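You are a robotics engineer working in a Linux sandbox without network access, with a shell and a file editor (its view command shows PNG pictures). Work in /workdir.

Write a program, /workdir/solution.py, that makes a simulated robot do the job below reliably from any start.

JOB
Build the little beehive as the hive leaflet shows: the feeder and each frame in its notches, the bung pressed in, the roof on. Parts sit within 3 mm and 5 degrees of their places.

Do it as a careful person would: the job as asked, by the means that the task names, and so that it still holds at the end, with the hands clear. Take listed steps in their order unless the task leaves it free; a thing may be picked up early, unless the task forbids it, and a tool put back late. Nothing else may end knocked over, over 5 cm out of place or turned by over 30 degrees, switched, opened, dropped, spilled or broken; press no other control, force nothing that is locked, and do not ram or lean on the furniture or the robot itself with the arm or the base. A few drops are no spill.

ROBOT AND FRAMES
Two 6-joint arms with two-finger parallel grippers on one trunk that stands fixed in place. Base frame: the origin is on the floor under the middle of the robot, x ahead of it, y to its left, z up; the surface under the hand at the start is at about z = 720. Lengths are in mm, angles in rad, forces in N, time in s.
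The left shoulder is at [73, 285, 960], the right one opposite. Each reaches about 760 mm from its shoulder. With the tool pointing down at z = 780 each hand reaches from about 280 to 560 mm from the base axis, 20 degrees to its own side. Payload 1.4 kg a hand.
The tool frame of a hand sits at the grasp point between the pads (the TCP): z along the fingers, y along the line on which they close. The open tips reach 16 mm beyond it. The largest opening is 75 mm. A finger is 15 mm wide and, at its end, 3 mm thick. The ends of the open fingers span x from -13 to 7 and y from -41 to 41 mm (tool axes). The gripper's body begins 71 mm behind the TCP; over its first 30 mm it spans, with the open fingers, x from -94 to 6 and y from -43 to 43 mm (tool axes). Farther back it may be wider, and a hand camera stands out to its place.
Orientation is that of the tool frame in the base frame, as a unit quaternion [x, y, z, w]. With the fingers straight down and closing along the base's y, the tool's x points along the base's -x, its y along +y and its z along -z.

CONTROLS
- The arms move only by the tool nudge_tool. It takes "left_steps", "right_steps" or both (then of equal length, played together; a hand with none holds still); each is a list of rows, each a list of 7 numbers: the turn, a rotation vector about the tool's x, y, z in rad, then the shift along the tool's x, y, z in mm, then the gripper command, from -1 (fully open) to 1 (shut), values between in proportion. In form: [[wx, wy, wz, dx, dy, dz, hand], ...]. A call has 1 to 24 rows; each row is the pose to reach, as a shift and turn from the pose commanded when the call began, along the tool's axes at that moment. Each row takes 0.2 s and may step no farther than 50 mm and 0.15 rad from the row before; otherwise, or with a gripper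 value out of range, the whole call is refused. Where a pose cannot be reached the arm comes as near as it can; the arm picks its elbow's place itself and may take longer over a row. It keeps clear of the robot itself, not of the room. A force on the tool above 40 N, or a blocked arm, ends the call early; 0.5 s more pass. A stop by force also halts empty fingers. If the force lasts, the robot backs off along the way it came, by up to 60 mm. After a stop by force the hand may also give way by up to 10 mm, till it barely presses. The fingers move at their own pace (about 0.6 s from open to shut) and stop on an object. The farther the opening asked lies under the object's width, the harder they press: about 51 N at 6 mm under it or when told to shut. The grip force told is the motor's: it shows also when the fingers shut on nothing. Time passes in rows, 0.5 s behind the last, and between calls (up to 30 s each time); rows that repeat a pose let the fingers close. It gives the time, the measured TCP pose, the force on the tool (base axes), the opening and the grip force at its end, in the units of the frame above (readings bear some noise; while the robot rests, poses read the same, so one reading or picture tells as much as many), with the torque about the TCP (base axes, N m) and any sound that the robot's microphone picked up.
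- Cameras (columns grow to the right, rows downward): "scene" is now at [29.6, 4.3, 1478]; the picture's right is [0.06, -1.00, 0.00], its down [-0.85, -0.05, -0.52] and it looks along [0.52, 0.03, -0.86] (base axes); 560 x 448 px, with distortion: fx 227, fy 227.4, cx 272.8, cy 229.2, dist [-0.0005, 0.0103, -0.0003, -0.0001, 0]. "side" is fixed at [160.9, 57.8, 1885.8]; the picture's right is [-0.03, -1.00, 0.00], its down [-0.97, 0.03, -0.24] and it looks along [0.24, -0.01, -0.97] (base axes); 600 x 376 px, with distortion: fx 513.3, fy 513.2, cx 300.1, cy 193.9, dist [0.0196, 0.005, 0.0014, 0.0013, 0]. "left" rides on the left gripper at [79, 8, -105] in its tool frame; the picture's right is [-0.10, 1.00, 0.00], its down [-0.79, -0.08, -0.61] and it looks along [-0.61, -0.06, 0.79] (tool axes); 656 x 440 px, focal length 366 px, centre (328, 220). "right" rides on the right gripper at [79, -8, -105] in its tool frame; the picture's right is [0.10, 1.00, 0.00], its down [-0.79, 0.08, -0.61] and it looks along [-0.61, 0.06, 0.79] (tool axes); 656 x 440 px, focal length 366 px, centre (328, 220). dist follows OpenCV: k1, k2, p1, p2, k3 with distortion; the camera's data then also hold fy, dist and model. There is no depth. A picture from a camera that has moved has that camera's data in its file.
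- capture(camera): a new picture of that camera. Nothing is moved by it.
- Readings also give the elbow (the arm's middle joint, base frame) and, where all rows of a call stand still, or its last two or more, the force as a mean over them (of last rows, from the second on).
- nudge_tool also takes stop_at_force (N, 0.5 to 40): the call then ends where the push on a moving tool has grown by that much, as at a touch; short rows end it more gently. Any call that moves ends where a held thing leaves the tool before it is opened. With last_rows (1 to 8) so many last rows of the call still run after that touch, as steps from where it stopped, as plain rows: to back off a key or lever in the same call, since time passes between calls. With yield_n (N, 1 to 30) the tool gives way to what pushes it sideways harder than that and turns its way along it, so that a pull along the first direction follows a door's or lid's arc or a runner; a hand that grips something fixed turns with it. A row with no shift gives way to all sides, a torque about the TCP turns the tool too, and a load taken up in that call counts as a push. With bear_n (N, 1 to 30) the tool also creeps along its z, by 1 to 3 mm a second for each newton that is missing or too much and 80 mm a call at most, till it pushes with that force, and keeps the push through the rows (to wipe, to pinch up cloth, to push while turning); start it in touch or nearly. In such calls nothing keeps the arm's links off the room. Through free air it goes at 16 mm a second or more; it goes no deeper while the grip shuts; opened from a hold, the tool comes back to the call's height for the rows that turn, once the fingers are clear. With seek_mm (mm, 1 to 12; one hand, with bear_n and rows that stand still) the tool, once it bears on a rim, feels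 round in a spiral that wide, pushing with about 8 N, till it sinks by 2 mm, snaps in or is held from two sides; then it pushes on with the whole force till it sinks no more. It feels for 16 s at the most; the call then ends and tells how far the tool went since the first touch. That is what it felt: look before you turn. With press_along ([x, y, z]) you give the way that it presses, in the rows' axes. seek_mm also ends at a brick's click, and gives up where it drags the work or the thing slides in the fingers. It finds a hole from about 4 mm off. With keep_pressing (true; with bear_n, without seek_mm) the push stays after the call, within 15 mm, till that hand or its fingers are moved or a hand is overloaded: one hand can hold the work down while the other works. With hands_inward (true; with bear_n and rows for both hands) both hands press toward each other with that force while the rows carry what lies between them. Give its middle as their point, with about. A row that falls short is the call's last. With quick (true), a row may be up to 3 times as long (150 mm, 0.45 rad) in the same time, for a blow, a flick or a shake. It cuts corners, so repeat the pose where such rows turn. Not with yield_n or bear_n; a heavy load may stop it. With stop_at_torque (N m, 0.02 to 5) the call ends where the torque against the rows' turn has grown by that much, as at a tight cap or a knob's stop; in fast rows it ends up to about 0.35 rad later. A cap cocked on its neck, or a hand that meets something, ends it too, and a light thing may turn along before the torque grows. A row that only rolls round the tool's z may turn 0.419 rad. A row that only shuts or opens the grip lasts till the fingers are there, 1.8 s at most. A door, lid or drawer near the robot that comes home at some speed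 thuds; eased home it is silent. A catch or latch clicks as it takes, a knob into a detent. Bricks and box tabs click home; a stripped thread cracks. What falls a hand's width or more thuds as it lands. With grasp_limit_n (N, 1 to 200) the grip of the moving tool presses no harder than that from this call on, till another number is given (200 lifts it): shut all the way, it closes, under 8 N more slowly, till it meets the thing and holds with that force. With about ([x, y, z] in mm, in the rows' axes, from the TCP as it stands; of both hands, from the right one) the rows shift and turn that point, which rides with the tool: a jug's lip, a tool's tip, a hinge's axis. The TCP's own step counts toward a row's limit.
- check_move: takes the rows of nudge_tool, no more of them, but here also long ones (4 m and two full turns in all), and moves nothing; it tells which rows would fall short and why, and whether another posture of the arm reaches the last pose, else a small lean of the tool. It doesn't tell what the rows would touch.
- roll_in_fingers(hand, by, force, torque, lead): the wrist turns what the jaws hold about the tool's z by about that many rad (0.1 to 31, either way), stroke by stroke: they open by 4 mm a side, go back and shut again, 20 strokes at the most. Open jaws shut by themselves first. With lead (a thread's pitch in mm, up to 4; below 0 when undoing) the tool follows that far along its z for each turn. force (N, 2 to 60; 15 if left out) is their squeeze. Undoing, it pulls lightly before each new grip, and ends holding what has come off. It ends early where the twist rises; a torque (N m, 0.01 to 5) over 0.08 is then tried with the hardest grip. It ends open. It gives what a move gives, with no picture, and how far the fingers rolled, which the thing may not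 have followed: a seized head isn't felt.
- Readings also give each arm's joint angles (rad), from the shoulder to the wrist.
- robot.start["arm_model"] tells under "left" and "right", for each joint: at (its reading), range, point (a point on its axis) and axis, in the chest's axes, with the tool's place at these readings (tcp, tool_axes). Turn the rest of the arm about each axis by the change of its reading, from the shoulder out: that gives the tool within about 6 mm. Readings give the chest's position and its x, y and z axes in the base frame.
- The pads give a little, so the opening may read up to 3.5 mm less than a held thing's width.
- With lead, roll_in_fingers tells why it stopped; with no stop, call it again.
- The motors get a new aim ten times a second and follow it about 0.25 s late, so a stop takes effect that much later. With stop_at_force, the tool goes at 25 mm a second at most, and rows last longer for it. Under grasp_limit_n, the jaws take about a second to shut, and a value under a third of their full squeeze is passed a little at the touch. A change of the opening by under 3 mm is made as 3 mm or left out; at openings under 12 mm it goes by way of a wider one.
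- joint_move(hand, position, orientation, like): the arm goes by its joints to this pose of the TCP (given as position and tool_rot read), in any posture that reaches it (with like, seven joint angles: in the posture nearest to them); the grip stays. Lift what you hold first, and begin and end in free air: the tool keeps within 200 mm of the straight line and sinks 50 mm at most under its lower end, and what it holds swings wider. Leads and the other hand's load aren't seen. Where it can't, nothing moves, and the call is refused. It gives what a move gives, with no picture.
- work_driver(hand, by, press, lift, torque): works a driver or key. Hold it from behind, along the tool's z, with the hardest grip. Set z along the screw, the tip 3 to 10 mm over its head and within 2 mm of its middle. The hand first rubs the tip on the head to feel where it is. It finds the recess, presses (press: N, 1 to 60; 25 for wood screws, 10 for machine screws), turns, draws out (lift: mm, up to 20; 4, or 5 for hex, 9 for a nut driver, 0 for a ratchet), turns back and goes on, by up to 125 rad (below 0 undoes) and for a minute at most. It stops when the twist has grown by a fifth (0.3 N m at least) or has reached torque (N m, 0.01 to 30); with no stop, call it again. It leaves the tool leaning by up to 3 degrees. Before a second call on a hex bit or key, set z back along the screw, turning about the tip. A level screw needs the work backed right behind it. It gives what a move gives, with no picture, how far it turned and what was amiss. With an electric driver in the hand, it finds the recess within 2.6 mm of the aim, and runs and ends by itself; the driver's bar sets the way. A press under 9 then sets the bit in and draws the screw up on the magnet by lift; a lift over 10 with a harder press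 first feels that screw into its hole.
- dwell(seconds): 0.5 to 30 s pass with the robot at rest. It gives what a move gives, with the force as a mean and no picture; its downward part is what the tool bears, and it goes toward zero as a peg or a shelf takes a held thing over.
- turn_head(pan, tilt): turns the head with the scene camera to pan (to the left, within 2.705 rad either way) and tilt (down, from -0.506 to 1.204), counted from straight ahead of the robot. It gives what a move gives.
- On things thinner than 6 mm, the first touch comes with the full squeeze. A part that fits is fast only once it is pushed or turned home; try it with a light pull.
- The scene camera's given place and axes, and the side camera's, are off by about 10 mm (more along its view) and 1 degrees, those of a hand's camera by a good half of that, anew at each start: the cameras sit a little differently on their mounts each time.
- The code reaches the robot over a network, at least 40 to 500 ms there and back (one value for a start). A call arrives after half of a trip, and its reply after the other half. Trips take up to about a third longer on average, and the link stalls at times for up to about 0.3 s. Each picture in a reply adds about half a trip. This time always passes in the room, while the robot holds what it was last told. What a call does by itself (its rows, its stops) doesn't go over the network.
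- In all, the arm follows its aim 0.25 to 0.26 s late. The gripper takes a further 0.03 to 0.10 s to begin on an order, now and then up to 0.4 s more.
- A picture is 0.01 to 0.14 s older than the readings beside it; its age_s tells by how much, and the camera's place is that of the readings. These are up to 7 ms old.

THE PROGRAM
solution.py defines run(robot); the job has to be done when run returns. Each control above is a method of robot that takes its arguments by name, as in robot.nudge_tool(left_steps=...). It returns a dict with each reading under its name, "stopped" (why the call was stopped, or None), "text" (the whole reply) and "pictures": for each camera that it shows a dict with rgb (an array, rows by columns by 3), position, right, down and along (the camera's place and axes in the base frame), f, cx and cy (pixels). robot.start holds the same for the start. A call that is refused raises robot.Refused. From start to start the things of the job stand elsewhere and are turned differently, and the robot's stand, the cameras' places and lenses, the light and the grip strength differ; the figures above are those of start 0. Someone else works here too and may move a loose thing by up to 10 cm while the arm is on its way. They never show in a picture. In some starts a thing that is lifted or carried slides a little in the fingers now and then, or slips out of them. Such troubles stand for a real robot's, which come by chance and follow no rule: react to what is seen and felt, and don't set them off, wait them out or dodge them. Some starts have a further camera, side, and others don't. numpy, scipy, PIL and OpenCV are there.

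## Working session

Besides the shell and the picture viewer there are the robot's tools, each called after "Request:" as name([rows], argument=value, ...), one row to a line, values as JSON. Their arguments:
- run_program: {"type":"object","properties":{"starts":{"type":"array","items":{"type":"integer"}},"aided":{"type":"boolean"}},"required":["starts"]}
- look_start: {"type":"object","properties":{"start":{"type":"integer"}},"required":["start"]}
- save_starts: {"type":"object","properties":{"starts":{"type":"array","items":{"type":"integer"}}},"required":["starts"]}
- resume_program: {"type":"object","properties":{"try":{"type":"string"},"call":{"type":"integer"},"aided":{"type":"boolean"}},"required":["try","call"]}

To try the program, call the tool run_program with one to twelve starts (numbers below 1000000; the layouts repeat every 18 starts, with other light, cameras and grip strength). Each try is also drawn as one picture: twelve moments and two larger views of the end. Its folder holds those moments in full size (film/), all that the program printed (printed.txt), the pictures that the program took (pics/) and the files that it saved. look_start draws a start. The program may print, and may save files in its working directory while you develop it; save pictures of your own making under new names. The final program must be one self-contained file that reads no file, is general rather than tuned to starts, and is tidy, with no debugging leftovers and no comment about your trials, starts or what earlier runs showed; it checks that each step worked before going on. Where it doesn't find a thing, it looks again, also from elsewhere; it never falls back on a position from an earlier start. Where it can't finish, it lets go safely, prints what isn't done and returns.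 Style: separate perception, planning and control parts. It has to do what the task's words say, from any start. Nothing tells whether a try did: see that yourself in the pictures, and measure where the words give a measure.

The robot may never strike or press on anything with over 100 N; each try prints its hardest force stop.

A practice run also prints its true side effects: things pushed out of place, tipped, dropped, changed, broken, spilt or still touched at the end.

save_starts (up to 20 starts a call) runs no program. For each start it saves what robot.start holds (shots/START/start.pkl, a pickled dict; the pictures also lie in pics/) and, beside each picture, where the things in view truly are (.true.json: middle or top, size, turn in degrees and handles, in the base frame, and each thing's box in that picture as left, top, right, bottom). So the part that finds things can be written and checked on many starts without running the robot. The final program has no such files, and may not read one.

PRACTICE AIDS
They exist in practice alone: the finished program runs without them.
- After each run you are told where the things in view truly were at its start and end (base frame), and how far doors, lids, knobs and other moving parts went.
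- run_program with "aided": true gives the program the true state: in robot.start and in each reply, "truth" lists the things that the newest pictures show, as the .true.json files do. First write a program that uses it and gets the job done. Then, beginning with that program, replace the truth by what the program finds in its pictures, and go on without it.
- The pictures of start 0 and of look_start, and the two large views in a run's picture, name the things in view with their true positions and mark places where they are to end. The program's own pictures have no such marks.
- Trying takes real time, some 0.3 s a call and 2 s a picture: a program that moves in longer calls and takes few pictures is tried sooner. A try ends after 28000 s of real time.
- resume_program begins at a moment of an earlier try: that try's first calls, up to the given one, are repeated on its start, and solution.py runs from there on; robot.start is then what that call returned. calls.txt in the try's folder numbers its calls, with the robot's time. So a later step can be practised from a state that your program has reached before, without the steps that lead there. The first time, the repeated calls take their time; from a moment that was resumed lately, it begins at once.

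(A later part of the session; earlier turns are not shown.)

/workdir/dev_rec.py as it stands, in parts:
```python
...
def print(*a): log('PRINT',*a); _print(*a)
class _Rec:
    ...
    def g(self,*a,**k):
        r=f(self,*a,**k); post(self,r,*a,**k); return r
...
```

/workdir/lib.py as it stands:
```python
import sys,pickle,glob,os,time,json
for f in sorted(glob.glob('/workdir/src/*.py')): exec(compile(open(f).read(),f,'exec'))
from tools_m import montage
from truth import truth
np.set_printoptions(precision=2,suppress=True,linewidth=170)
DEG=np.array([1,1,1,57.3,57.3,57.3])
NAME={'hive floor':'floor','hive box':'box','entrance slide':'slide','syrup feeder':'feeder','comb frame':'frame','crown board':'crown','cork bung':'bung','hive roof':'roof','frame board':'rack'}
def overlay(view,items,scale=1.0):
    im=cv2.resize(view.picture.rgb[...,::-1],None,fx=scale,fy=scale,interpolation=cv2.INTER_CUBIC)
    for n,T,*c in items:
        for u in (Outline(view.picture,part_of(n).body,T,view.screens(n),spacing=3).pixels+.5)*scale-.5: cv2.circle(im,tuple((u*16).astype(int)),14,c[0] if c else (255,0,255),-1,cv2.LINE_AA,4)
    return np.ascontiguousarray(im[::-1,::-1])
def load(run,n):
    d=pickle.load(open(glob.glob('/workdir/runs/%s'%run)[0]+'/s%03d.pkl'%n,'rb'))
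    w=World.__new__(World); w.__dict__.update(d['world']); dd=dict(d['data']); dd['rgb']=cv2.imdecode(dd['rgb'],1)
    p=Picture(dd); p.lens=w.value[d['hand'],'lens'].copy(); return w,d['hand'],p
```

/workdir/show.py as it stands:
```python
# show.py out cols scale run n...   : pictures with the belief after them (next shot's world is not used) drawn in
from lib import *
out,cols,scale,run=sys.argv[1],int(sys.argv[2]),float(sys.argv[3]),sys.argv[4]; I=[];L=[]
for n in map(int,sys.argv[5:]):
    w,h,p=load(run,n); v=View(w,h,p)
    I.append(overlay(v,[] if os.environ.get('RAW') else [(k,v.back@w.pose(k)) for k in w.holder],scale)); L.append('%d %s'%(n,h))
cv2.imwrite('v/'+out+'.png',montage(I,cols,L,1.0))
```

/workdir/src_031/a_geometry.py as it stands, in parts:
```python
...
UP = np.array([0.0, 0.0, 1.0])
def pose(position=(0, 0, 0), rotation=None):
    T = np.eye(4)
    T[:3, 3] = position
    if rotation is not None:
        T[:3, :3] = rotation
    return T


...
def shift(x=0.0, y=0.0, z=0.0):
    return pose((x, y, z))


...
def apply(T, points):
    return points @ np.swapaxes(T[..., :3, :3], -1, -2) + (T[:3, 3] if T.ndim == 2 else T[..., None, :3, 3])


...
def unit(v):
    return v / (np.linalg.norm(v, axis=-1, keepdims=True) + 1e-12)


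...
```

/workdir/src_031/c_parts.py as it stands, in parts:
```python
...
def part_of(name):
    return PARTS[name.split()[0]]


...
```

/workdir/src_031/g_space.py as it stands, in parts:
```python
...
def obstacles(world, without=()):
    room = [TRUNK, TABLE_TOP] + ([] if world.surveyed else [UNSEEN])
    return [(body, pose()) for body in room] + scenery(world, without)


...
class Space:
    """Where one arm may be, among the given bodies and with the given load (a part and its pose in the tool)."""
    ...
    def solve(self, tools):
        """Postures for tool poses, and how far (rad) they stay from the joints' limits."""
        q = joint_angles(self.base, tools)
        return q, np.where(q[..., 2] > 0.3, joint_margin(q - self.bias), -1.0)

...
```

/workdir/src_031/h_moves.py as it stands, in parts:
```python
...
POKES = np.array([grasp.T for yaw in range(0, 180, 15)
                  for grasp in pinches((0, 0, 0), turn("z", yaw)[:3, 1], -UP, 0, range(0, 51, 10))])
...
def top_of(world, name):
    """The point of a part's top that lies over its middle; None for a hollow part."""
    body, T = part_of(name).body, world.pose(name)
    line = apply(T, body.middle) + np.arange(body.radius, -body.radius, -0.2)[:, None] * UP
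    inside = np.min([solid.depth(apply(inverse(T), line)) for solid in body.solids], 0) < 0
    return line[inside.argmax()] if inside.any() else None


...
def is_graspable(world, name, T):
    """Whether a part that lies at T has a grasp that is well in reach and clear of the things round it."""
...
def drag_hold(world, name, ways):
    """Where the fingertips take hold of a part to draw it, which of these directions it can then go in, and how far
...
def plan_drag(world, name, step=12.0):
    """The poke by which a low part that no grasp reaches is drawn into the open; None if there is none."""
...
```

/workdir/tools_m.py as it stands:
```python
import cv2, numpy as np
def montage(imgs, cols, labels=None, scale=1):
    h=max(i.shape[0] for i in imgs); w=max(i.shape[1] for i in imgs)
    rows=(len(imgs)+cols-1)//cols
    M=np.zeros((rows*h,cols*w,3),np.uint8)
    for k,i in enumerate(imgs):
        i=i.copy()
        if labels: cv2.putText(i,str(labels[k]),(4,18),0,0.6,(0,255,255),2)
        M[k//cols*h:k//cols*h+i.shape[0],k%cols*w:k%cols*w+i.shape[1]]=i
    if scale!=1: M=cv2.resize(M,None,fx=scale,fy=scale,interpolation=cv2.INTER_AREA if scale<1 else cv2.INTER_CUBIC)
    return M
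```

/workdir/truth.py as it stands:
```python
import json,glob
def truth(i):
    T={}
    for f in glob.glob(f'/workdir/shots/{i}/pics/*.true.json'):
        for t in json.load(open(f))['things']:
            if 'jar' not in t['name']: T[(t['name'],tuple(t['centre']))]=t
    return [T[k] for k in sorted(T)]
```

```bash
cd /workdir; cat > t_.py <<'E'
from lib import *
for n in range(156,130,-1):
    w,_,_=load('031_start94',n)
    if 'roof' in w.holder: break
print(n,w.pose('roof')); name='roof'; part=part_of(name)
for dy in (0,-17):
    w.value['roof']=shift(y=dy)@w.value['roof']; T=w.pose(name)
    step=12.; skin=apply(T, part.skin)
    shifts = np.array([(x, y, 0) for x in step * np.arange(-15, 16) for y in step * np.arange(-15, 16)])
    moves, start = shifts - shifts[:, None], len(shifts) // 2
    point, possible, slack = drag_hold(w, name, unit(moves)); print('hook',point,slack,'top',top_of(w,name))
    for h in ('left',):
        sp=Space(w,h,obstacles(w,[name]))
        q,m=sp.solve(pose(point)@POKES); k=np.argsort(-m)[:4]; print(m[k],[POKES[j][:3,2].round(2) for j in k], sp.solve(pose(point+35*UP)@POKES)[1][k])
        q,m=sp.solve(np.array([T@g.T for g in part.grasps])); k=np.argsort(-m)[:4]; print('grasps',m[k],k,len(part.grasps))
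    for d in (0,-12,-24,-36,-48,-60,-72): print(d,is_graspable(w,name,shift(d)@T),end=' ')
    print(plan_drag(w,name))
E
export OMP_NUM_THREADS=1 OPENBLAS_NUM_THREADS=1; python t_.py; python show.py out 2 1.0 031_start94 153 154
```

```text
146 [[ -1.    -0.01   0.06 696.3 ]
 [  0.01  -1.     0.01 429.04]
 [  0.06   0.01   1.   723.76]
 [  0.     0.     0.     1.  ]]
hook [737.15 429.16 767.25] [-15.49   0.07  -0.  ] top [698.42 429.33 790.21]
[-0.11 -1.   -1.   -1.  ] [array([ 0.74,  0.2 , -0.64]), array([ 0.,  0., -1.]), array([ 0.34,  0.  , -0.94]), array([ 0.17,  0.  , -0.98])] [-1. -1. -1. -1.]
grasps [0.42 0.38 0.37 0.35] [241 237 239 236] 254
0 False -12 False -24 False -36 False -48 False -60 False -72 False None
hook [737.15 412.16 767.25] [-15.49   0.07  -0.  ] top [698.42 412.33 790.21]
[ 0.   -0.04 -1.   -1.  ] [array([ 0.74,  0.2 , -0.64]), array([ 0.77,  0.  , -0.64]), array([ 0.34,  0.  , -0.94]), array([ 0.,  0., -1.])] [-0.06 -1.   -1.   -1.  ]
grasps [0.41 0.38 0.38 0.34] [237 236 241 238] 254
0 False -12 False -24 False -36 False -48 False -60 False -72 False None
```

View /workdir/v/out.png

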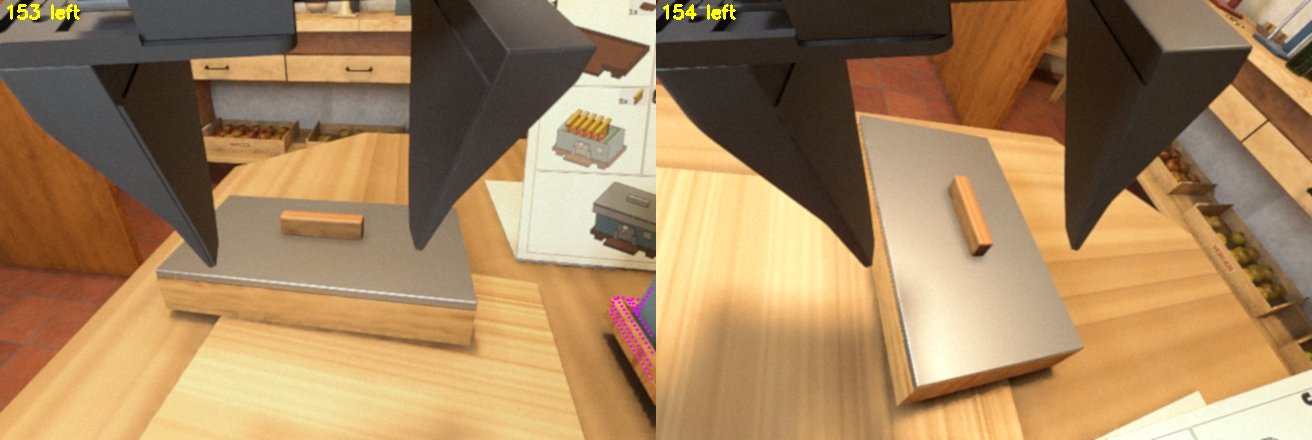

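```bash
cd /workdir; for s in 96 100 107; do echo == $s; awk '/PLAN roof/{f=1} f' runs/031_start$s/log.txt | grep -E "PLAN|glide|bear|search|misfit|feel|PRINT" | cut -c1-130 | head -16; done; ls runs | grep 029; grep -l "glide" runs/029*/log.txt
```

```text
== 96
PLAN roof None
  bear -0.3 [673.4 370.3 788.4] [-3.8, -1.4, 3.1] call 441
  bear -0.15 [673.  372.  788.6] [-9.8, -1.3, 0.9] call 442
  glide left [-87.1   1.4   0. ] [587.7 373.3 790.9] tilt 40 call 450
  bear 0.0 [588.4 372.1 792. ] [-3.8, -0.4, -0.5] call 451
  search roof 0.82:263(571,370,758|176/0) 0.72:190(555,378,768|176/1) 0.67:164(567,347,760|176/0)
  misfit roof [ 334.8 -118.3    2. ] sd [3.  2.9 3.  1.  1.  0.9] [  6.9 334.8 -23.6]
PLAN roof ['l w15 t5 a0 @[ 0. -0. 56.]', 'l w15 t65 a0 @[  0. -12.  56.]']
PLAN roof ['l w15 t5 a0 @[-0.  1. 57.]', 'l w15 t65 a0 @[ 0.  0. 56.]']
  bear -0.15 [437.  427.8 791. ] [1.6, 0.1, 0.3] call 471
  bear 0.0 [436.4 427.8 791.3] [-0.8, 0.8, 0.1] call 472
  misfit roof [ 410.6 -117.8   30.2] sd [2.7 2.8 2.3 2.  2.  2. ] [-129.6  389.6  -23.3]
PLAN roof ['l w15 t65 a0 @[  0. -12.  56.]']
PLAN roof ['l w15 t65 a0 @[ -0. -12.  56.]']
  feel True [1.5 4.5] [2.0, -0.1, -0.8] call 499
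  bear -0.15 [557.9  56.4 902.8] [-2.7, -2.0, -0.5] call 500
== 100
PLAN roof None
  bear -0.3 [608.8 340.3 790.2] [2.4, -0.8, 2.3] call 431
  bear -0.15 [608.6 340.  790.1] [-7.9, 1.2, 0.3] call 432
  glide left [-39.2  -0.9   0. ] [568.8 339.9 791.5] tilt 29 call 436
  bear 0.0 [569.7 340.8 793.5] [7.0, -1.2, -2.0] call 437
  search roof 0.83:275(554,339,759|3/0) 0.52:55(474,335,759|3/1) 0.51:44(482,336,755|3/4)
  misfit roof [ 342.4 -116.8    3.4] sd [3.  2.9 3.  1.  1.  0.9] [ 41.8 339.7 -23.5]
PLAN roof ['l w15 t4 a0 @[ 0. -0. 56.]', 'l w15 t55 a0 @[ 0.  0. 57.]']
PLAN roof ['l w15 t5 a0 @[-1.  2. 76.]', 'l w15 t55 a0 @[ 0.  0. 57.]']
  bear -0.15 [509.1 318.5 810.2] [8.2, 0.7, 0.5] call 455
  bear 0.0 [509.1 318.4 809.9] [6.5, 0.2, 0.1] call 456
  misfit roof [ 319.9 -118.4   90. ] sd [2.7 2.8 2.4 2.  2.  2. ] [ -2.1 319.9 -24.2]
PLAN roof ['l w15 t55 a0 @[ 0.  0. 57.]']
PLAN roof ['l w15 t55 a0 @[-0. -1. 57.]']
  feel False [ 0.9 34.8] [-0.5, 0.0, -2.1] call 480
  feel True [1.3 2.7] [5.6, -1.4, -1.7] call 489
== 107
PLAN roof None
  bear -0.3 [730.5 328.3 789.4] [8.5, 0.4, 1.8] call 479
  bear -0.15 [730.9 329.2 789.1] [-2.0, -0.7, 1.2] call 480
  glide left [-159.2    0.5    0. ] [577.1 330.3 793.4] tilt 52 call 494
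  bear 0.0 [578.4 330.8 794.9] [1.4, -0.1, 0.5] call 495
  search roof 0.85:275(559,323,760|2/0) 0.68:156(559,302,761|1/0) 0.63:124(541,324,777|2/0)
  misfit roof [ 332.7 -115.4    2.7] sd [3.1 2.9 3.  1.  1.  0.9] [-64.8 326.7 -22.6]
PLAN roof ['l~ w15 t92 a0 @[ 0. -0. 56.]', 'r w46 t89 a0 @[-79.   0.  23.]']
PLAN roof ['l~ w15 t92 a0 @[-0.  1. 56.]', 'r w46 t89 a0 @[-79.   0.  23.]']
  bear 0.0 [ 381.5   27.  1026.2] [3.9, 0.2, -1.6] call 518
  bear 0.3 [ 365.6  -29.8 1099.4] [-0.2, -0.3, -2.0] call 519
PLAN roof ['r w46 t89 a0 @[-78.  -0.  22.]']
  feel False [ 1.6 35.2] [-0.2, 0.5, -2.6] call 533
  feel True [1.9 2.6] [-2.5, -2.5, 0.7] call 543
  bear -0.15 [534.6   0.1 868.8] [1.4, -0.4, 2.8] call 544
  misfit roof [2.8 1.9 0.1] sd [0.7 0.9 0.5 0.2 0.3 0.2] [-2.1  2.  95.4]
029_start58
029_start60
029_start62
029_start66
029_start69
029_start71
runs/029_start60/log.txt
runs/029_start66/log.txt
runs/029_start69/log.txt
runs/029_start71/log.txt
```

```bash
cd /workdir; for s in 58 60 71; do echo == $s; awk '/PLAN roof/{f=1} f' runs/029_start$s/log.txt | grep -E "PLAN|glide|bear|search|NOTE|PRINT" | cut -c1-130 | head -16; done; grep -n -B8 -A12 "def glide" src_029/j_arms.py | tail -14; awk '$1>=479 && $1<=495' runs/031_start107/trace.txt | cut -c1-140
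```

```text
== 58
PLAN roof None
  search roof 0.76:66(707,416,757|-2/3) 0.70:50(685,411,765|2/3) 0.64:46(719,384,752|3/2)
PLAN roof None
  NOTE 411 stopped in row 8 (left hand): the arm was blocked (hand on something outside); the commanded pose is now the measured o
PRINT Trouble: the left arm was stopped in row 8 (left hand): the arm was blocked (hand on something outside); the commanded pose 
PRINT Trouble: the left arm fell short on its route.
PLAN roof None
  NOTE 422 stopped in row 8 (left hand): the arm was blocked (hand on something outside); the commanded pose is now the measured o
PRINT Trouble: the left arm was stopped in row 8 (left hand): the arm was blocked (hand on something outside); the commanded pose 
PRINT Trouble: the left arm fell short on its route.
PLAN roof None
  NOTE 430 stopped in row 9 (left hand): the arm was blocked (hand on something outside); the commanded pose is now the measured o
PRINT Trouble: the left arm was stopped in row 9 (left hand): the arm was blocked (hand on something outside); the commanded pose 
PRINT Trouble: the left arm fell short on its route.
PRINT Not fitted: roof.
== 60
PLAN roof None
  bear -1.0 [631.6 371.5 812.7] [-0.7, -0.8, 9.3] call 604
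  glide left [-48.  48.   0.] [-18.5 -10.2 -18.6] call 606
  bear 0.0 [562.5 406.6 791.7] [3.4, 1.5, -1.4] call 607
  search roof 0.86:301(608,389,760|175/0) 0.75:219(606,366,761|175/0) 0.66:155(587,413,776|174/4)
PLAN roof None
  bear -1.0 [607.4 387.  812.1] [-5.9, -0.3, 9.9] call 619
  glide left [-24.   0.   0.] [ 1.3 -1.4  3.9] call 621
  bear 0.0 [583.1 386.1 813.5] [-5.2, -0.8, 0.6] call 622
  search roof 0.87:303(597,386,759|175/0) 0.73:191(598,411,760|175/0) 0.43:-17(532,389,770|175/3)
PLAN roof None
  bear -1.0 [596.4 387.3 812.4] [-8.4, -1.1, 9.3] call 635
  glide left [-12.   0.   0.] [9.8 0.7 4.1] call 637
  bear 0.0 [592.8 389.4 815.9] [-9.9, -2.9, -0.1] call 638
  search roof 0.84:284(598,386,759|175/0) 0.70:181(596,410,761|175/0) 0.63:144(587,349,762|-2/1)
PLAN roof None
== 71
PLAN roof None
  bear -1.0 [694.8 321.3 811.9] [5.8, -0.1, 9.1] call 518
  glide left [-144.    0.    0.] [-28.7  -0.8 -51.7] call 521
  bear 0.0 [519.1 319.9 756.4] [2.6, 0.5, -0.5] call 522
  search roof 0.75:187(661,322,759|177/0) 0.67:138(659,301,760|177/0) 0.57:81(623,326,766|178/4)
PLAN roof None
  bear -1.0 [657.4 319.  811. ] [-7.6, 0.6, 10.1] call 534
  glide left [-96.   0.   0.] [-18.7  -0.7 -48.6] call 536
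  bear 0.0 [542.2 320.9 759. ] [-0.8, 0.6, -1.0] call 537
  search roof 0.81:226(645,321,760|177/0) 0.71:169(643,298,760|177/0) 0.51:34(689,273,772|89/3)
PLAN roof None
  bear -1.0 [640.5 322.1 813.1] [-3.1, -0.8, 9.2] call 549
  glide left [-72.  24.   0.] [ -9.1  -5.4 -18.6] call 551
  bear 0.0 [557.5 339.5 791.7] [4.3, 0.0, -2.3] call 552
  search roof 0.82:260(625,325,760|176/0) 0.59:97(614,272,766|0/4) 0.56:54(673,268,762|87/0)
PLAN roof None
113-
114:    def glide(self, hand, tools):
115-        """Draws the fingertips slowly through tool poses, and on by as much as friction has kept them behind."""
116-        base = self.world.value[hand, "base"]
117-        self._follow(hand, joint_angles(base, np.array(tools)), 8.0, touching=True)
118-        lag = apply(tools[-1], FINGERTIP) - apply(self.world.pose(hand), FINGERTIP)
119-        self._follow(hand, joint_angles(base, shift(*np.clip(lag[:2], -25, 25)) @ tools[-1])[None], 8.0, touching=True)
120-
121-    def bear(self, hand, weight):
122-        self.line(hand, self.world.pose(hand), step=12.0, touching=True, weight=weight)
123-
124-    def push(self, hand, weight):
125-        """Presses down with so much weight (kg) for a moment, unless the robot ends the push before."""
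126-        world, posture, load = self.world, self.world.posture(hand), self.world.load[hand]
479 l 3 t685.8 [726.2 327.4 785.5] lead [-23.6   3.2 -36.8] [-0.2  5.7  0.6] F [8.5 0.4 1.8] w 0.0 43.0 
480 l 2 t686.8 [727.  328.3 786. ] lead [-13.5   3.7 -19.5] [-0.3  3.   0.4] F [-2.  -0.7  1.2] w 0.0 42.6 
481 l 4 t688.4 [703.9 329.3 787.6] lead [-16.8   5.  -18.7] [-0.2  3.8  0.6] F [10.2  1.  -0.6] w 0.0 42.9 
482 l 3 t689.5 [688.8 329.1 787.4] lead [-17.8   3.7 -20. ] [-0.3  4.2  0.7] F [ 7.4 -0.3 -0.3] w 0.0 43.4 
483 l 2 t690.5 [677.7 328.8 788.3] lead [-19.7   3.6 -22.5] [-0.2  4.6  0.5] F [8.7 0.6 0.3] w 0.0 43.1 
484 l 2 t691.5 [666.9 328.4 788.3] lead [-22.8   3.4 -25.1] [0.1 5.5 0.6] F [ 7.9  0.2 -1. ] w 0.0 43.4 
485 l 3 t692.6 [655.2 329.7 788.7] lead [-27.6   3.7 -28.8] [-0.5  6.3  0.6] F [3.2 0.9 2.5] w 0.0 43.9 
486 l 2 t693.6 [642.8 329.6 789. ] lead [-29.3   1.9 -31.2] [-0.9  6.8  0.6] F [ 5.2 -0.5  1.9] w 0.0 43.0 
487 l 3 t694.8 [631.  328.  788.6] lead [-33.9   0.5 -34.9] [-0.7  8.   0.3] F [ 4.5 -0.1  4.3] w 0.0 43.3 
488 l 3 t696.0 [619.1 329.2 788.5] lead [-37.5   1.8 -37.8] [-0.4  8.8  0.5] F [2.3 0.6 5.3] w 0.0 43.0 
489 l 3 t697.1 [606.3 327.1 788.6] lead [-39.8   1.3 -40.7] [-0.6  9.7  0.5] F [5.8 0.4 3.7] w 0.0 42.8 
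490 l 2 t698.1 [598.6 329.7 788.5] lead [-44.9   1.3 -43.5] [-0.9 10.5  0.7] F [4.9 0.4 2.7] w 0.0 43.1 
491 l 2 t699.1 [584.1 329.  788.6] lead [-45.    0.3 -42.6] [-0.7 10.7  0.7] F [4.4 0.  3.9] w 0.0 42.9 
492 l 2 t700.1 [573.4 329.4 788.2] lead [-45.9  -0.3 -42.2] [-0.7 10.3  0.4] F [ 3.2 -0.3  3.5] w 0.0 42.8 
493 l 2 t701.0 [573.5 328.8 787.9] lead [-51.9  -2.4 -48.7] [-0.9 12.4  0.5] F [2.6 0.2 5. ] w 0.0 42.9 
494 l 1 t701.8 [573.6 329.  788.2] lead [-48.9  -1.7 -46.5] [-0.4 11.9  0.6] F [0.4 0.5 4.4] w 0.0 43.5 
495 l 6 t703.6 [575.2 329.5 790.2] lead [-5.4  2.9 -5.4] [-0.1  0.7  0.4] F [ 1.4 -0.1  0.5] w 0.0 42.8 
```

```bash
cd /workdir; grep -B14 -A12 "NOTE.*stopped" runs/031_start100/log.txt | cut -c1-150; c=$(grep "NOTE.*stopped" runs/031_start100/log.txt | awk '{print $2}'); awk -v c=$c '$1>=c-5 && $1<=c+2' runs/031_start100/trace.txt | cut -c1-140
```

```text
   see feeder True 0.81 n137 [ 0.5 -1.3 -0.4  0.5  0.6  0.7]
shot 43 right call 130 t 245 real 1387 cpu 80 mem 502
   see box True 0.86 n600 [-0.8  1.5  0.2  0.1  0.   0.2]
   see feeder True 0.88 n155 [ 0.1  0.8 -0.7 -0.2  0.  -0.4]
  misfit feeder [1.6 0.8 0. ] sd [0.4 0.2 0.3 0.4 0.2 0.2] [  1.1 -85.6  92.4]
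  misfit feeder [1.6 0.8 0. ] sd [0.4 0.2 0.3 0.4 0.2 0.2] [  1.1 -85.6  92.4]
  misfit feeder [1.6 0.8 0. ] sd [0.4 0.2 0.3 0.4 0.2 0.2] [  1.1 -85.6  92.4]
  misfit frame 1 [281.  -37.7   1.7] sd [1.9 1.2 1.3 0.8 0.7 0.7] [ -90.6 -180.7   53.9]
PLAN frame 1 ['r w18 t39 a0 @[-34.   0.   0.]']
  go left [ 190.5  509.7 1229.8] call 131
  go right [ 348.3 -177.6  854.1] call 132
shot 44 right call 133 t 253 real 1417 cpu 81 mem 502
   see box True 0.75/0.76 n488 [-0.4  1.   0.6  0.   0.  -0.2]
   see frame 1 True 0.88 n92 [ 1.6 -0.3  2.   0.5  0.2  0.2]
  NOTE 134 stopped in row 2 (right hand): the force on the tool passed its limit at 40 N (the readings are from after the stop); the commande [] [-0.2
PRINT Trouble: the right arm was stopped in row 2 (right hand): the force on the tool passed its limit at 40 N (the readings are from after the stop);
  go right [ 188.3 -507.3 1235.8] call 136
  misfit frame 1 [280.7 -35.7   1.4] sd [0.8 0.4 0.5 0.2 0.2 0.2] [ -88.4 -181.3   56.1]
PLAN frame 1 ['r w18 t39 a0 @[-34.   0.   0.]']
  go right [ 348.3 -179.4  854.9] call 137
shot 45 right call 138 t 265 real 1465 cpu 82 mem 502
   see box True 0.73/0.74 n532 [-0.3  0.6  0.6  0.1 -0.  -0.1]
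   see frame 1 True 0.86 n109 [-0.2 -0.1  0.1  0.1  0.  -0. ]
  line_up [0.8 0.4] call 139
  line_up [ 0.7 -0.5] call 141
  fingers right 0 17.2 54.8 [0.4, 0.0, 0.7]
shot 46 right call 144 t 273 real 1511 cpu 83 mem 502
131 l 19 t251.6 [ 196.1  516.5 1235.6] lead [-1.3 -1.9  1.5] [ 0.2 -0.1  0.1] F [ 1.4 -0.3  2. ] w 74.9 0.0 
132 r 5 t253.3 [ 354.6 -174.7  857.7] lead [-0.6 -0.5  0.2] [-0.1 -0.2  0.2] F [1.4 0.7 0.3] w 26.9 0.0 
134 r 2 t255.3 [ 369.6 -177.7  836. ] lead [0. 0. 0.] [0. 0. 0.] F [-0.5  0.7 -0.3] w 26.9 0.1 STOP
135 r 2 t256.3 [ 353.5 -177.   856.8] lead [-2.1 -0.2 -0.2] [-0.2  0.  -0.4] F [ 2.4  0.8 -0.4] w 26.9 0.0 
136 r 17 t260.4 [ 191.2 -512.6 1242. ] lead [-1.9  0.5  0.2] [-0.1  0.  -0.3] F [-0.8  1.2 -6. ] w 26.9 0.0 
```

```bash
cd /workdir; awk '/PLAN frame 3/{f=1} /PLAN frame 4/{f=0} f' runs/031_start94/log.txt | grep -vE "^shot|go " | cut -c1-110 | sed 's/  */ /g'
```

```text
PLAN frame 3 ['r w18 t49 a0 @[0. 0. 0.]']
 see rack True 0.72/0.72 n488 [ 1.1 -1.4 0.2 -0.1 -0. -0.1]
 see frame 3 True 0.78/0.75 n67 [ 1.5 -0.1 0.3 0.1 -0.3 -0.2]
 line_up [ 1.7 -0.3] call 228
 line_up [ 0.9 -0.4] call 229
 fingers right 0 16.9 58.8 [-1.4, 0.1, 0.8]
 see frame 3 True 0.81 n60 [ 0.3 0.1 1.1 0.1 -0.3 0.5]
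PLAN frame 3 ['r w18 t49 a0 @[ 0. -0. -2.]']
 see box True 0.82 n286 [ 1.8 -2.8 0.1 -0. -0. -0.2]
 see frame 3 True 0.80 n60 [-0.3 0.1 -0.4 0.2 0.2 0. ]
 see box True 0.70/0.70 n391 [-0.1 2.5 -0.7 0.1 0. 0.3]
 see frame 3 True 0.76/0.77/0.77/0.77 n218 [ 0.1 0.2 0. 0. 0.5 -0.3]
 line_up [1.3 0.3] call 241
 lead True [1.3 0.4] [-1.0, -1.1, 0.5] call 242
 see box True 0.69/0.70 n312 [ 0.4 -0.7 -0.2 0. -0.1 0.1]
 see frame 3 True 0.90 n30 [ 1. 0.3 -0.3 0. -0.1 -0. ]
 see box True 0.73/0.73 n293 [-0.6 0.5 0.2 0. 0. 0.1]
 see frame 3 True 0.81 n79 [-0.8 -0. 0.2 0. 0.1 0.1]
 line_up [0.8 2.3] call 246
 feel False [ 1.7 10.9] [1.4, 2.3, 0.6] call 249
 see box True 0.64/0.66 n302 [ 0.4 0. 1.2 0.1 -0.2 0. ]
 see frame 3 True 0.94 n26 [ 0.9 0.1 -0.2 -0.1 -0.1 -0. ]
 see box True 0.74/0.75 n280 [-0.7 0.3 0.5 -0. -0. 0.1]
 see frame 3 True 0.76/0.76/0.76/0.76 n70 [-0.2 -0.1 -0.1 0. -0.1 -0. ]
 line_up [ 0.6 -1.6] call 253
 feel False [ 4.9 17.7] [-4.4, -3.0, -1.4] call 255
 see box True 0.67/0.71 n283 [ 7.5 0.7 -1.9 -0.5 -0.3 -1.9]
 see frame 3 True 0.91 n36 [ 0.3 0.1 0.4 0. -0.1 0. ]
 see box True 0.75/0.75 n313 [-0.4 -0.1 0.2 0. 0. 0. ]
 see frame 3 True 0.76/0.76/0.76/0.76 n81 [-0.5 -0.3 0.5 -0. 0.2 -0.2]
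 line_up [0.9 1.9] call 260
 feel False [ 4.5 16.9] [-4.2, -3.0, -0.6] call 262
 see box True 0.64/0.68 n308 [ 0.1 0.4 0.8 0. -0.1 0. ]
 see frame 3 True 0.93 n32 [ 0.5 0.1 -0.4 0. -0.2 0. ]
 see box True 0.72/0.74 n291 [-0.6 0.1 0.4 -0. 0. -0.1]
 see frame 3 True 0.79 n74 [-0.3 -0.5 1.2 0.1 0.3 -0.2]
 line_up [ 0.7 -1.8] call 265
 feel False [ 3.8 13. ] [2.1, 3.6, 2.2] call 268
 see box True 0.67/0.67 n299 [-0.8 0.2 -0.9 -0.1 0.1 0.2]
 see frame 3 True 0.90 n34 [ 0.9 -0. -0.8 -0.2 -0.7 -0.1]
 see box True 0.75/0.75 n291 [-0.3 -0. 0.4 -0. 0. 0. ]
 see frame 3 True 0.77/0.77/0.77/0.77 n76 [-0.4 -0.1 -0. 0. 0.4 -0. ]
 line_up [ 1.8 -0.8] call 275
 feel True [0.9 3.9] [2.5, 1.7, 0.2] call 279
 bear -0.15 [572.5 52.4 847.9] [3.9, 3.3, 1.8] call 280
 see box True 0.76/0.78 n31 [ 0.5 -0.5 0.8 -0.1 -0.1 -0.1]
 see frame 3 None 0.00 n0 [0. 0. 0. 0. 0. 0.]
 see box True 0.72/0.67 n295 [-0.3 0. 0.2 -0. 0. 0.1]
 see frame 3 True 0.86 n33 [-0.1 -0.1 -0.1 -0.1 0. -0. ]
 misfit frame 3 [0.8 0.9 0.2] sd [2. 1.1 0.9 0.5 0.5 0.6] [-0.6 17.6 92.8]
 bear 0.0 [572. 52.2 846.8] [-0.8, -2.4, -0.5] call 283
 fingers right 27 27.0 0.0 [-0.5, 0.1, -0.7]
 misfit frame 3 [0.4 1. 0.2] sd [2.4 1.7 1.5 1.1 1.1 1.2] [-0.4 17.1 93. ]
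 see box True 0.71/0.69 n379 [ 0. -0.1 0.1 0. -0.1 0. ]
 see frame 3 True 0.88 n62 [-0.3 0.6 -0. -0.8 -0.1 -0.1]
 see box True 0.68/0.69 n435 [ 0.3 0.3 0.6 -0. -0.1 0.1]
 see frame 3 True 0.97 n30 [ 0.4 -0.6 -0.2 0.1 -0.1 0.2]
 misfit frame 3 [0.2 1. 0.1] sd [1. 0.3 0.3 0.9 0.3 0.3] [-0.3 17.2 92.7]
 misfit frame 3 [0.2 1. 0.1] sd [1. 0.3 0.3 0.9 0.3 0.3] [-0.3 17.2 92.7]
 misfit frame 3 [0.2 1. 0.1] sd [1. 0.3 0.3 0.9 0.3 0.3] [-0.3 17.2 92.7]
 misfit frame 4 [295. -35.7 0.2] sd [1.9 1.1 0.7 0.7 0.7 0.7] [-124.8 -284.4 56.1]
```

```bash
cd /workdir; awk '$1>=241 && $1<=283' runs/031_start94/trace.txt | cut -c1-130 | sed 's/  */ /g'; awk '/PLAN frame 3/{f=1} /PLAN frame 4/{f=0} f' runs/031_start94/log.txt | grep -E "^shot" | cut -c1-24 | tr '\n' ';'
```

```text
241 r 1 t439.7 [561.6 71.5 951. ] lead [2. 0.2 8.6] [ 0.7 -1. -0.3] F [2.6 2.9 0.8] w 16.9 58.8 
242 r 10 t442.4 [562.3 70.1 911. ] lead [2.1 1.3 5.4] [ 0.5 -0.7 -0.1] F [-1. -1.1 0.5] w 16.9 59.3 
243 r 4 t443.9 [560.1 72.4 874.7] lead [1.9 0.3 0.1] [ 0.6 -0.3 -0.3] F [-8.5 -8.3 -0.8] w 16.9 58.8 
246 r 1 t446.3 [560.2 70.6 873.9] lead [ 2.2 -0.4 0.1] [ 0.1 -0.4 -0.2] F [-3.4 -3.5 -0.9] w 16.9 58.8 
247 r 3 t447.8 [559.1 73.1 864.4] lead [ 2.5 -1.2 -0.7] [ 0. -0.4 -0.2] F [-8.9 -9.4 -0.5] w 16.9 58.9 
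248 r 2 t448.8 [563.8 71.8 863.2] lead [ 5.4 -1.1 1. ] [ 0.4 -0.4 -0.6] F [-8. -6.6 -0.9] w 16.9 59.0 
249 r 3 t450.1 [563.7 72.4 861.5] lead [4.5 0.7 1.3] [ 0.9 -1.3 -0.1] F [1.4 2.3 0.6] w 16.9 59.2 
250 r 2 t451.2 [560.2 71.4 867.6] lead [ 1.9 1.2 11.5] [ 1. -0.8 0.2] F [ 0.2 0.8 -0.7] w 16.9 59.2 
253 r 1 t453.7 [560.1 71.5 871.3] lead [ 1.2 -0.5 9.5] [ 0.7 -0.7 0.1] F [ 8.2 7.2 -0.7] w 16.9 58.9 
254 r 2 t454.8 [560. 71.4 866.8] lead [1.6 1.1 5.5] [ 0.9 -0.7 -0.3] F [6.1 7.2 1. ] w 16.9 59.3 
255 r 2 t455.8 [566.9 71.7 869.7] lead [ 1.5 -0.8 -1.3] [-0.1 0.1 -0.3] F [-4.4 -3. -1.4] w 16.9 58.4 
256 r 2 t456.9 [559. 69.8 871.8] lead [ 0.5 3.4 11. ] [ 0.7 -1.2 0.1] F [ 0.5 -0.1 -0.9] w 16.9 59.2 
259 r 1 t459.5 [558.6 71.4 873.5] lead [-0.3 3.7 6.2] [ 0.5 -0.9 0.3] F [-1.1 -1.5 -0.5] w 16.9 59.4 
260 r 1 t460.3 [558.3 72.6 874. ] lead [-1. 3.3 3.5] [ 0.6 -0.6 0.2] F [-5.8 -5.9 -1.8] w 16.9 59.1 
261 r 3 t461.6 [557.9 72.9 865.8] lead [-0.4 2.1 0.6] [ 0.2 -0.1 0.4] F [ 2.6 2.6 -0.6] w 16.9 59.4 
262 r 2 t462.6 [562.1 74.4 868. ] lead [ 2.8 -0.9 -1.7] [-0.2 0.3 -0.1] F [-4.2 -3. -0.6] w 16.9 59.0 
263 r 2 t463.7 [559.9 73.1 870.4] lead [ 0.7 2.6 10.4] [ 0.7 -1.1 0.1] F [ 4.5 3.6 -1.1] w 16.9 58.8 
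266 r 3 t466.5 [560.5 73.2 865.4] lead [0.5 1.6 2.9] [ 0.3 -0.6 0.2] F [ 0.5 0.8 -1. ] w 16.9 58.5 
267 r 2 t467.6 [563.6 74.8 866.5] lead [ 4.3 -1.1 0.5] [ 0.4 -0.6 -0.3] F [-10.9 -10. -0.5] w 16.9 59.0 
268 r 3 t468.8 [563.7 75.8 863.8] lead [3.4 0.3 1.8] [ 0.6 -0.9 -0.1] F [2.1 3.6 2.2] w 16.9 58.9 
269 r 2 t470.0 [558.8 75. 871.6] lead [-0.2 3.2 10.5] [ 0.8 -0.7 0.3] F [-7. -6.6 -1.4] w 16.9 59.3 
272 r 1 t472.6 [559.7 74.9 876.4] lead [-0.9 0.4 -0.4] [-0. 0.2 0.5] F [-4.3 -3.7 -1.2] w 16.9 58.4 
273 r 1 t473.5 [558.2 76.8 874.7] lead [-3.3 0. -4.9] [-0.3 0.8 0.4] F [-0.1 -0.8 0. ] w 16.9 58.6 
274 r 1 t474.5 [559.9 74.6 871.6] lead [-3.4 -0.1 -1.7] [-0.3 0.5 0.2] F [ 8.3 8.7 -0.8] w 16.9 59.1 
275 r 1 t475.3 [557.8 76.6 871. ] lead [-4.1 -0.1 1.9] [-0.3 0.6 0.4] F [10.2 8.8 -0.7] w 16.9 58.9 
276 r 3 t476.6 [559.4 74.2 866. ] lead [-3.9 -0.2 -5.5] [-0.5 0.8 0.5] F [3.7 4.3 0.8] w 16.9 59.2 
277 r 2 t477.6 [562.4 72.9 863.7] lead [-0.3 1. -2.7] [-0.1 0.4 0.4] F [-8.4 -8.9 -1.6] w 16.9 59.5 
278 r 4 t479.1 [561.2 73.6 855.7] lead [-0. 2.7 3.9] [ 0.5 -0.4 0.3] F [ 2. 2.8 -1.1] w 16.9 58.7 
279 r 2 t480.1 [560.3 74.3 854.5] lead [-2.9 0.6 0.1] [0.2 0.2 0.6] F [2.5 1.7 0.2] w 16.9 59.1 
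280 r 2 t481.2 [558.8 73.8 853.7] lead [ -9.6 -4.2 -15.5] [-2. 2.9 0.7] F [3.9 3.3 1.8] w 16.9 58.9 
283 r 2 t483.5 [559.2 73.4 854.2] lead [-3.9 -0.3 -1.4] [-0.5 0.5 0.3] F [-0.8 -2.4 -0.5] w 16.9 59.1 
shot 70 right call 227 t;shot 71 right call 232 t;shot 72 right call 236 t;shot 73 left call 237 t ;shot 74 right call 244 t;shot 75 left call 245 t ;shot 76 right call 251 t;shot 77 left call 252 t ;shot 78 right call 257 t;shot 79 left call 258 t ;shot 80 right call 264 t;shot 81 left call 265 t ;shot 82 right call 270 t;shot 83 left call 271 t ;shot 84 right call 281 t;shot 85 left call 282 t ;shot 86 left call 286 t ;shot 87 right call 287 t;
```

```bash
cd /workdir; f(){ awk "/PLAN $2/{f=1} /PLAN $3/{f=0} f" runs/031_start$1/log.txt | grep -E "PLAN|feel|misfit|line_up|push" | cut -c1-100 | sed 's/  */ /g; s/call [0-9]*//; s/sd \[[^]]*\]//' | uniq | tr '\n' ';' | sed 's/PLAN/\nPLAN/g'; echo; echo; }; f 94 crown bung; f 100 bung roof; f 107 crown roof; f 107 roof xx | tail -3
```

```text
PLAN crown ['r w13 t39 a0 @[-15. 0. 20.]']; line_up [0.8 0.9] ; line_up [1. 1.1] ;
PLAN crown ['r w13 t40 a0 @[-15. 0. 20.]']; line_up [2.8 2.1] ; line_up [ 1.6 -1.9] ; feel True [3. 3.1] [4.4, 5.3, 0.8] ; misfit crown [1.6 2.6 0. ]  [ 0.5 -1.6 106.7]; line_up [ 0.2 -1. ] ; feel True [2.8 4. ] [2.8, 3.8, 0.7] ; misfit crown [4.1 2.6 2.1]  [ 4.1 -0.6 106.2]; line_up [0.7 0.1] ; feel True [2.5 5.2] [0.4, 1.0, 0.1] ; misfit crown [2.2 2.6 0.6]  [ 1.6 -1.6 106.8]; line_up [0.9 1.8] ; feel True [1.9 4.6] [5.8, 4.8, -0.2] ; misfit crown [2.7 2.6 0.1]  [ 2.7 -0.8 106. ]; line_up [0.9 0.1] ; feel True [1.1 3.3] [-2.3, -1.2, -1.7] ; misfit crown [0.3 3. 0.3]  [ 0.1 0.2 106.8]; misfit crown [1.1 3.2 0.3]  [ 1.1 -0.5 106.5]; misfit crown [1.5 2.5 0.3]  [ 0.8 1.3 106.2]; misfit crown [0.9 2. 0.3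]  [ 0.5 0.7 105.9]; misfit bung [ 376. -127.5 7.1]  [ 21. -458.1 -127.6];


PLAN bung ['r w31 t19 a0 @[-0. -0. 20.]']; line_up [1.4 0.4] ; line_up [ 1.7 -1.6] ;
PLAN bung ['r w31 t20 a0 @[-0. -1. 17.]']; line_up [3.4 1.6] ; line_up [ 0.6 -2.2] ; feel True [0.5 4.8] [3.9, 1.8, 4.5] ; misfit bung [0.8 5.1 0.1]  [ 0.3 -82.8 5.9]; line_up [0.8 0.6] ; feel True [0.8 2.1] [-0.6, 0.0, 0.1] ; misfit bung [1.4 4.1 0.1]  [ 1.5 -81.5 4.8]; line_up [0.9 0.5] ; feel True [1.1 4.6] [8.9, 3.1, 2.5] ; misfit bung [1.4 4.9 0.1]  [ 1. -83.1 5.8]; line_up [0.3 1.6] ; feel True [2.1 3.2] [0.6, 0.2, 1.0] ; misfit bung [2.9 2. 0.1]  [ 1.7 -79.4 2.7]; line_up [ 0.5 -0.6] ; feel True [1.9 2. ] [0.5, -0.9, 1.5] ; misfit bung [ 4.1 -0. 0.4]  [ 2.2 -78.4 0.7]; line_up [1.2 1.6] ; feel True [1.9 2.8] [0.9, 0.0, 0.3] ; misfit bung [2.2 2.6 0.3]  [ 1.7 -80.3 3.3]; misfit bung [3. 2.9 0.4]  [ 2.4 -80. 3.7]; misfit bung [1.1 0.6 0.4]  [ 0.9 -81.4 1.5]; line_up [ 1. -0.1] ; push right 2.2 False [510.7 -83.2 899.2] ; line_up [0.9 0.9] ; push right 2.7 True [508.5 -84.4 898. ] ; misfit crown [0.9 1.3 0.8]  [ -0.6 -0.7 105.6]; misfit crown [1. 1.2 0.8]  [ -0.4 -1. 105.6]; misfit roof [ 346.1 -119.1 3.5]  [ 66.2 339.5 -25.5];


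PLAN crown ['r w13 t39 a0 @[-15. 0. 20.]', 'r w13 t49 a0 @[ 0. 0. 20.]']; line_up [1. 1.1] ; line_up [0.4 0.6] ;
PLAN crown ['r w13 t40 a0 @[-15. 0. 20.]']; line_up [0.5 0.6] ; line_up [ 0.7 -1. ] ; feel True [2.2 4.3] [10.4, 5.9, -1.0] ; misfit crown [1.5 1. 0.2]  [ -1.4 0.4 105.6]; line_up [0.8 1.3] ; feel True [2. 1.7] [1.3, 1.4, -0.9] ; misfit crown [0.8 1. 0.1]  [ -0.1 0.8 105.3]; misfit crown [1.2 1.1 0.2]  [ 1. 0.6 105.2]; misfit crown [1.9 0.5 0. ]  [ -0.1 1.9 105.1]; misfit crown [2.8 0.9 0.3]  [ -0.6 2.7 105.4]; misfit crown [2.9 1. 0.3]  [ -0.7 2.8 105.4];
PLAN crown ['r w13 t49 a0 @[ 0. 0. 20.]']; line_up [0.9 0.1] ; line_up [0.9 0. ] ;
PLAN crown ['r w13 t49 a0 @[-2. 0. 18.]']; line_up [ 1.1 -2. ] ; line_up [0.6 2.5] ; feel True [1.5 2.8] [0.1, -0.2, -0.7] ; misfit crown [0.8 0.5 0.1]  [ 0.5 0.7 105.4]; misfit crown [1.3 1.1 0.3]  [ 1. 0.9 105.9]; misfit crown [1.3 0.5 0.6]  [ -0.1 1.3 105.4]; misfit bung [ 292.3 -138. 1. ]  [-218.9 -274.9 -137.7];
PLAN bung ['l w31 t55 a0 @[ 0. 0. 19.]']; line_up [ 1. -0.4] ; line_up [ 0.9 -0.4] ;
PLAN bung ['l w31 t55 a0 @[ 0. -1. 20.]']; line_up [ 1.7 -1.3] ; line_up [0.5 0.1] ; feel True [1.1 1.5] [-1.1, 0.8, 1.2] ; misfit bung [3.1 1.7 0.2]  [ 3.1 -83. 2.4]; line_up [ 0.6 -0.6] ; feel True [1.4 3.2] [0.2, 0.2, 0.0] ; misfit bung [2.5 4.1 0.3]  [ 2.4 -83.8 4.4]; line_up [ 0.3 -1.3] ; feel True [1.6 3. ] [7.9, -4.4, 0.2] ; misfit bung [2.5 1.1 0.3]  [ 2.1 -83.2 2. ]; misfit bung [3.4 2.4 0.4]  [ 3.4 -82.1 3.2]; misfit bung [0.9 0.7 0.1]  [ 0.9 -82.3 1.6]; line_up [ 0.8 -0.8] ; push right 2.2 False [619.4 -84.5 898.2] ; line_up [ 0.8 -1.1] ; push right 2.7 True [622.3 -80.6 898.3] ; misfit crown [2.1 0.6 0.1]  [ -0.4 2.1 105.4]; misfit crown [1.5 0.6 0. ]  [ -0.5 1.5 105.3]; misfit roof [ 343.1 -119.3 1.4]  [ 77.4 334.1 -25.2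];

PLAN roof ['l~ w15 t92 a0 @[-0. 1. 56.]', 'r w46 t89 a0 @[-79. 0. 23.]']; line_up [1.2 1.3] ; line_up [0.7 0.4] ;
PLAN roof ['r w46 t89 a0 @[-78. -0. 22.]']; line_up [0.8 1.1] ; line_up [ 1. -1.9] ; feel False [ 1.6 35.2] [-0.2, 0.5, -2.6] ; line_up [1.1 0.5] ; feel True [1.9 2.6] [-2.5, -2.5, 0.7] ; misfit roof [2.8 1.9 0.1]  [-2.1 2. 95.4]; line_up [ 0.5 -1.2] ; feel True [1.2 2.1] [-1.3, -1.2, -1.3] ; misfit roof [2.8 2. 0.2]  [-1.9 2.1 95.6]; line_up [1.2 1.8] ; feel True [1.4 1.5] [-1.3, -1.5, -0.5] ; misfit roof [1.8 1.9 0.2]  [-1.1 1.6 95.5]; misfit roof [2.1 3.8 0.1]  [-0.9 2.2 96.9]; misfit roof [1.8 1.6 0.3]  [-1.2 1.4 95.3];
```

```bash
cd /workdir; awk '/PLAN crown/{f=1} /PLAN roof/{f=0} f' runs/031_start94/log.txt | awk '/fingers right 3[0-9]/{g++} g' | grep -vE "^  go " | cut -c1-100 | sed 's/  */ /g; s/call [0-9]*.*//' | tail -62
```

```text
PLAN bung ['r w31 t44 a0 @[ 0. 0. 20.]']
shot 135 right 
 see rack True 0.88 n98 [-1. -0. -0.9 0. 0.2 -0. ]
 see bung True 0.78/0.78 n117 [3.4 0.1 0.1 4.1 1.4 0.5]
 line_up [1.6 0.7] 
 line_up [1. 0.7] 
 fingers right 0 29.1 59.6 [-1.7, 0.6, 0.4]
shot 136 right 
 see bung True 0.80 n103 [-0.7 0.5 0.7 1. -0.4 0.1]
PLAN bung ['r w31 t44 a0 @[ 1. -0. 20.]']
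shot 137 right 
 see crown True 0.73/0.74 n281 [-1.9 2.7 -0.2 0.3 0.4 0.2]
 see bung True 0.73/0.72/0.70 n104 [ 0.4 -0.1 -0.3 0. 0.6 -0.1]
shot 138 left 
 see crown True 0.64/0.64 n345 [-0.2 -2.6 -1.2 -0.3 -0.2 -0.1]
 see bung True 0.59/0.62/0.54/0.59 n27 [-1.2 0.2 0.6 0. 0.4 -0.1]
 line_up [1.9 1. ] 
shot 139 right 
 see crown True 0.72/0.72 n295 [ 0.3 -0.4 0.2 0. 0.1 -0.1]
 see bung True 0.89 n53 [ 1.5 0. -0.3 0.1 -1. 0.1]
shot 140 left 
 see crown True 0.65/0.65 n301 [ 0.4 -0.3 -0.4 -0.3 -0.2 0.1]
 see bung True 0.60/0.63/0.73/0.67 n35 [-0.3 4.3 2.3 -0.2 1.6 -0.4]
 line_up [0.8 0.7] 
 feel True [0.8 3.7] [-3.7, -1.2, 1.3] 
 bear -0.15 [577.4 -50.8 885.1] [8.0, 2.7, 2.5] 
shot 141 right 
 see crown True 0.68/0.68 n285 [ 0.3 -2.2 0.5 -0.1 0.1 0.1]
 see bung True 0.96 n44 [-0.2 -0. -0.2 -0. 0. 0. ]
shot 142 left 
 see crown True 0.66/0.65 n280 [ 0.5 -1.8 -0.2 -0.2 -0.2 0.1]
 see bung None 0.80 n15 [-2.1 -0.2 1.5 -0. 0.8 -0. ]
 misfit bung [1.6 0.7 0.2] sd [1.8 0.5 1.1 0.4 1.5 1.1] [ -0.4 -80.5 1.7]
 bear 0.0 [578.6 -51.7 886.9] [5.5, 3.2, -0.5] 
 fingers right 44 43.2 0.0 [0.4, 0.5, 0.1]
 misfit bung [0.5 3.6 0.2] sd [2.2 1.3 1.6 1.1 1.8 1.5] [ 0.5 -81.8 4.6]
shot 143 left 
 see crown True 0.65/0.65 n343 [ 0.5 -1. -0.2 -0.1 -0.2 -0.1]
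 see bung True 0.71/0.73 n66 [-1.7 -1.2 -2.8 -0.4 -0.1 -0.1]
shot 144 right 
 see crown True 0.81 n389 [ 1. -1.8 -0.1 0.1 0. -0.3]
 see bung True 0.90 n66 [-0.2 -0.1 -0.7 0.2 0.3 -0. ]
 misfit bung [0.6 1.1 0.1] sd [0.5 0.3 0.2 0.4 0.3 1.4] [ 0. -82.7 2. ]
 misfit bung [0.6 1.1 0.1] sd [0.5 0.3 0.2 0.4 0.3 1.4] [ 0. -82.7 2. ]
 misfit bung [0.6 1.1 0.1] sd [0.5 0.3 0.2 0.4 0.3 1.4] [ 0. -82.7 2. ]
 fingers right 0 0.0 45.5 [3.1, 1.0, 0.1]
shot 145 right 
 see crown True 0.75/0.75 n333 [-1.8 1.6 0.6 0. 0. 0.2]
 see bung True 0.88 n78 [ 0.8 0.6 -0.1 -0.1 0. 0.3]
 line_up [ 0.4 -0.7] 
 bear -0.3 [576.8 -53.8 896.9] [-5.3, -0.4, 2.6] 
 NOTE 456 ['heard: snap'] [-0.1, 0.1, -1.0] [7.3, 1.4, 4.1]
 push right 2.2 True [577.7 -53.6 896.6] 
 bear 0.0 [577.2 -53.3 895.7] [0.3, 0.6, 0.1] 
 misfit crown [0.8 1.7 0.2] sd [0.6 0.6 0.2 0.1 0.1 0.2] [ 0.3 -0.8 105.9]
shot 146 right 
 see box None 0.00 n0 [0. 0. 0. 0. 0. 0.]
 see crown True 0.71/0.71 n320 [-0.1 0.7 0.2 0.1 -0. 0.1]
 misfit crown [0.6 1.7 0.2] sd [0.6 0.6 0.3 0.1 0.1 0.2] [ 0.3 -0.6 105.9]
 misfit crown [0.6 1.7 0.2] sd [0.6 0.6 0.3 0.1 0.1 0.2] [ 0.3 -0.6 105.9]
 misfit crown [0.6 1.7 0.2] sd [0.6 0.6 0.3 0.1 0.1 0.2] [ 0.3 -0.6 105.9]
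 misfit roof [ 411.8 -115. 0.7] sd [2.9 2.4 2.6 0.6 0.7 0.7] [109. 396.2 -25.8]
```

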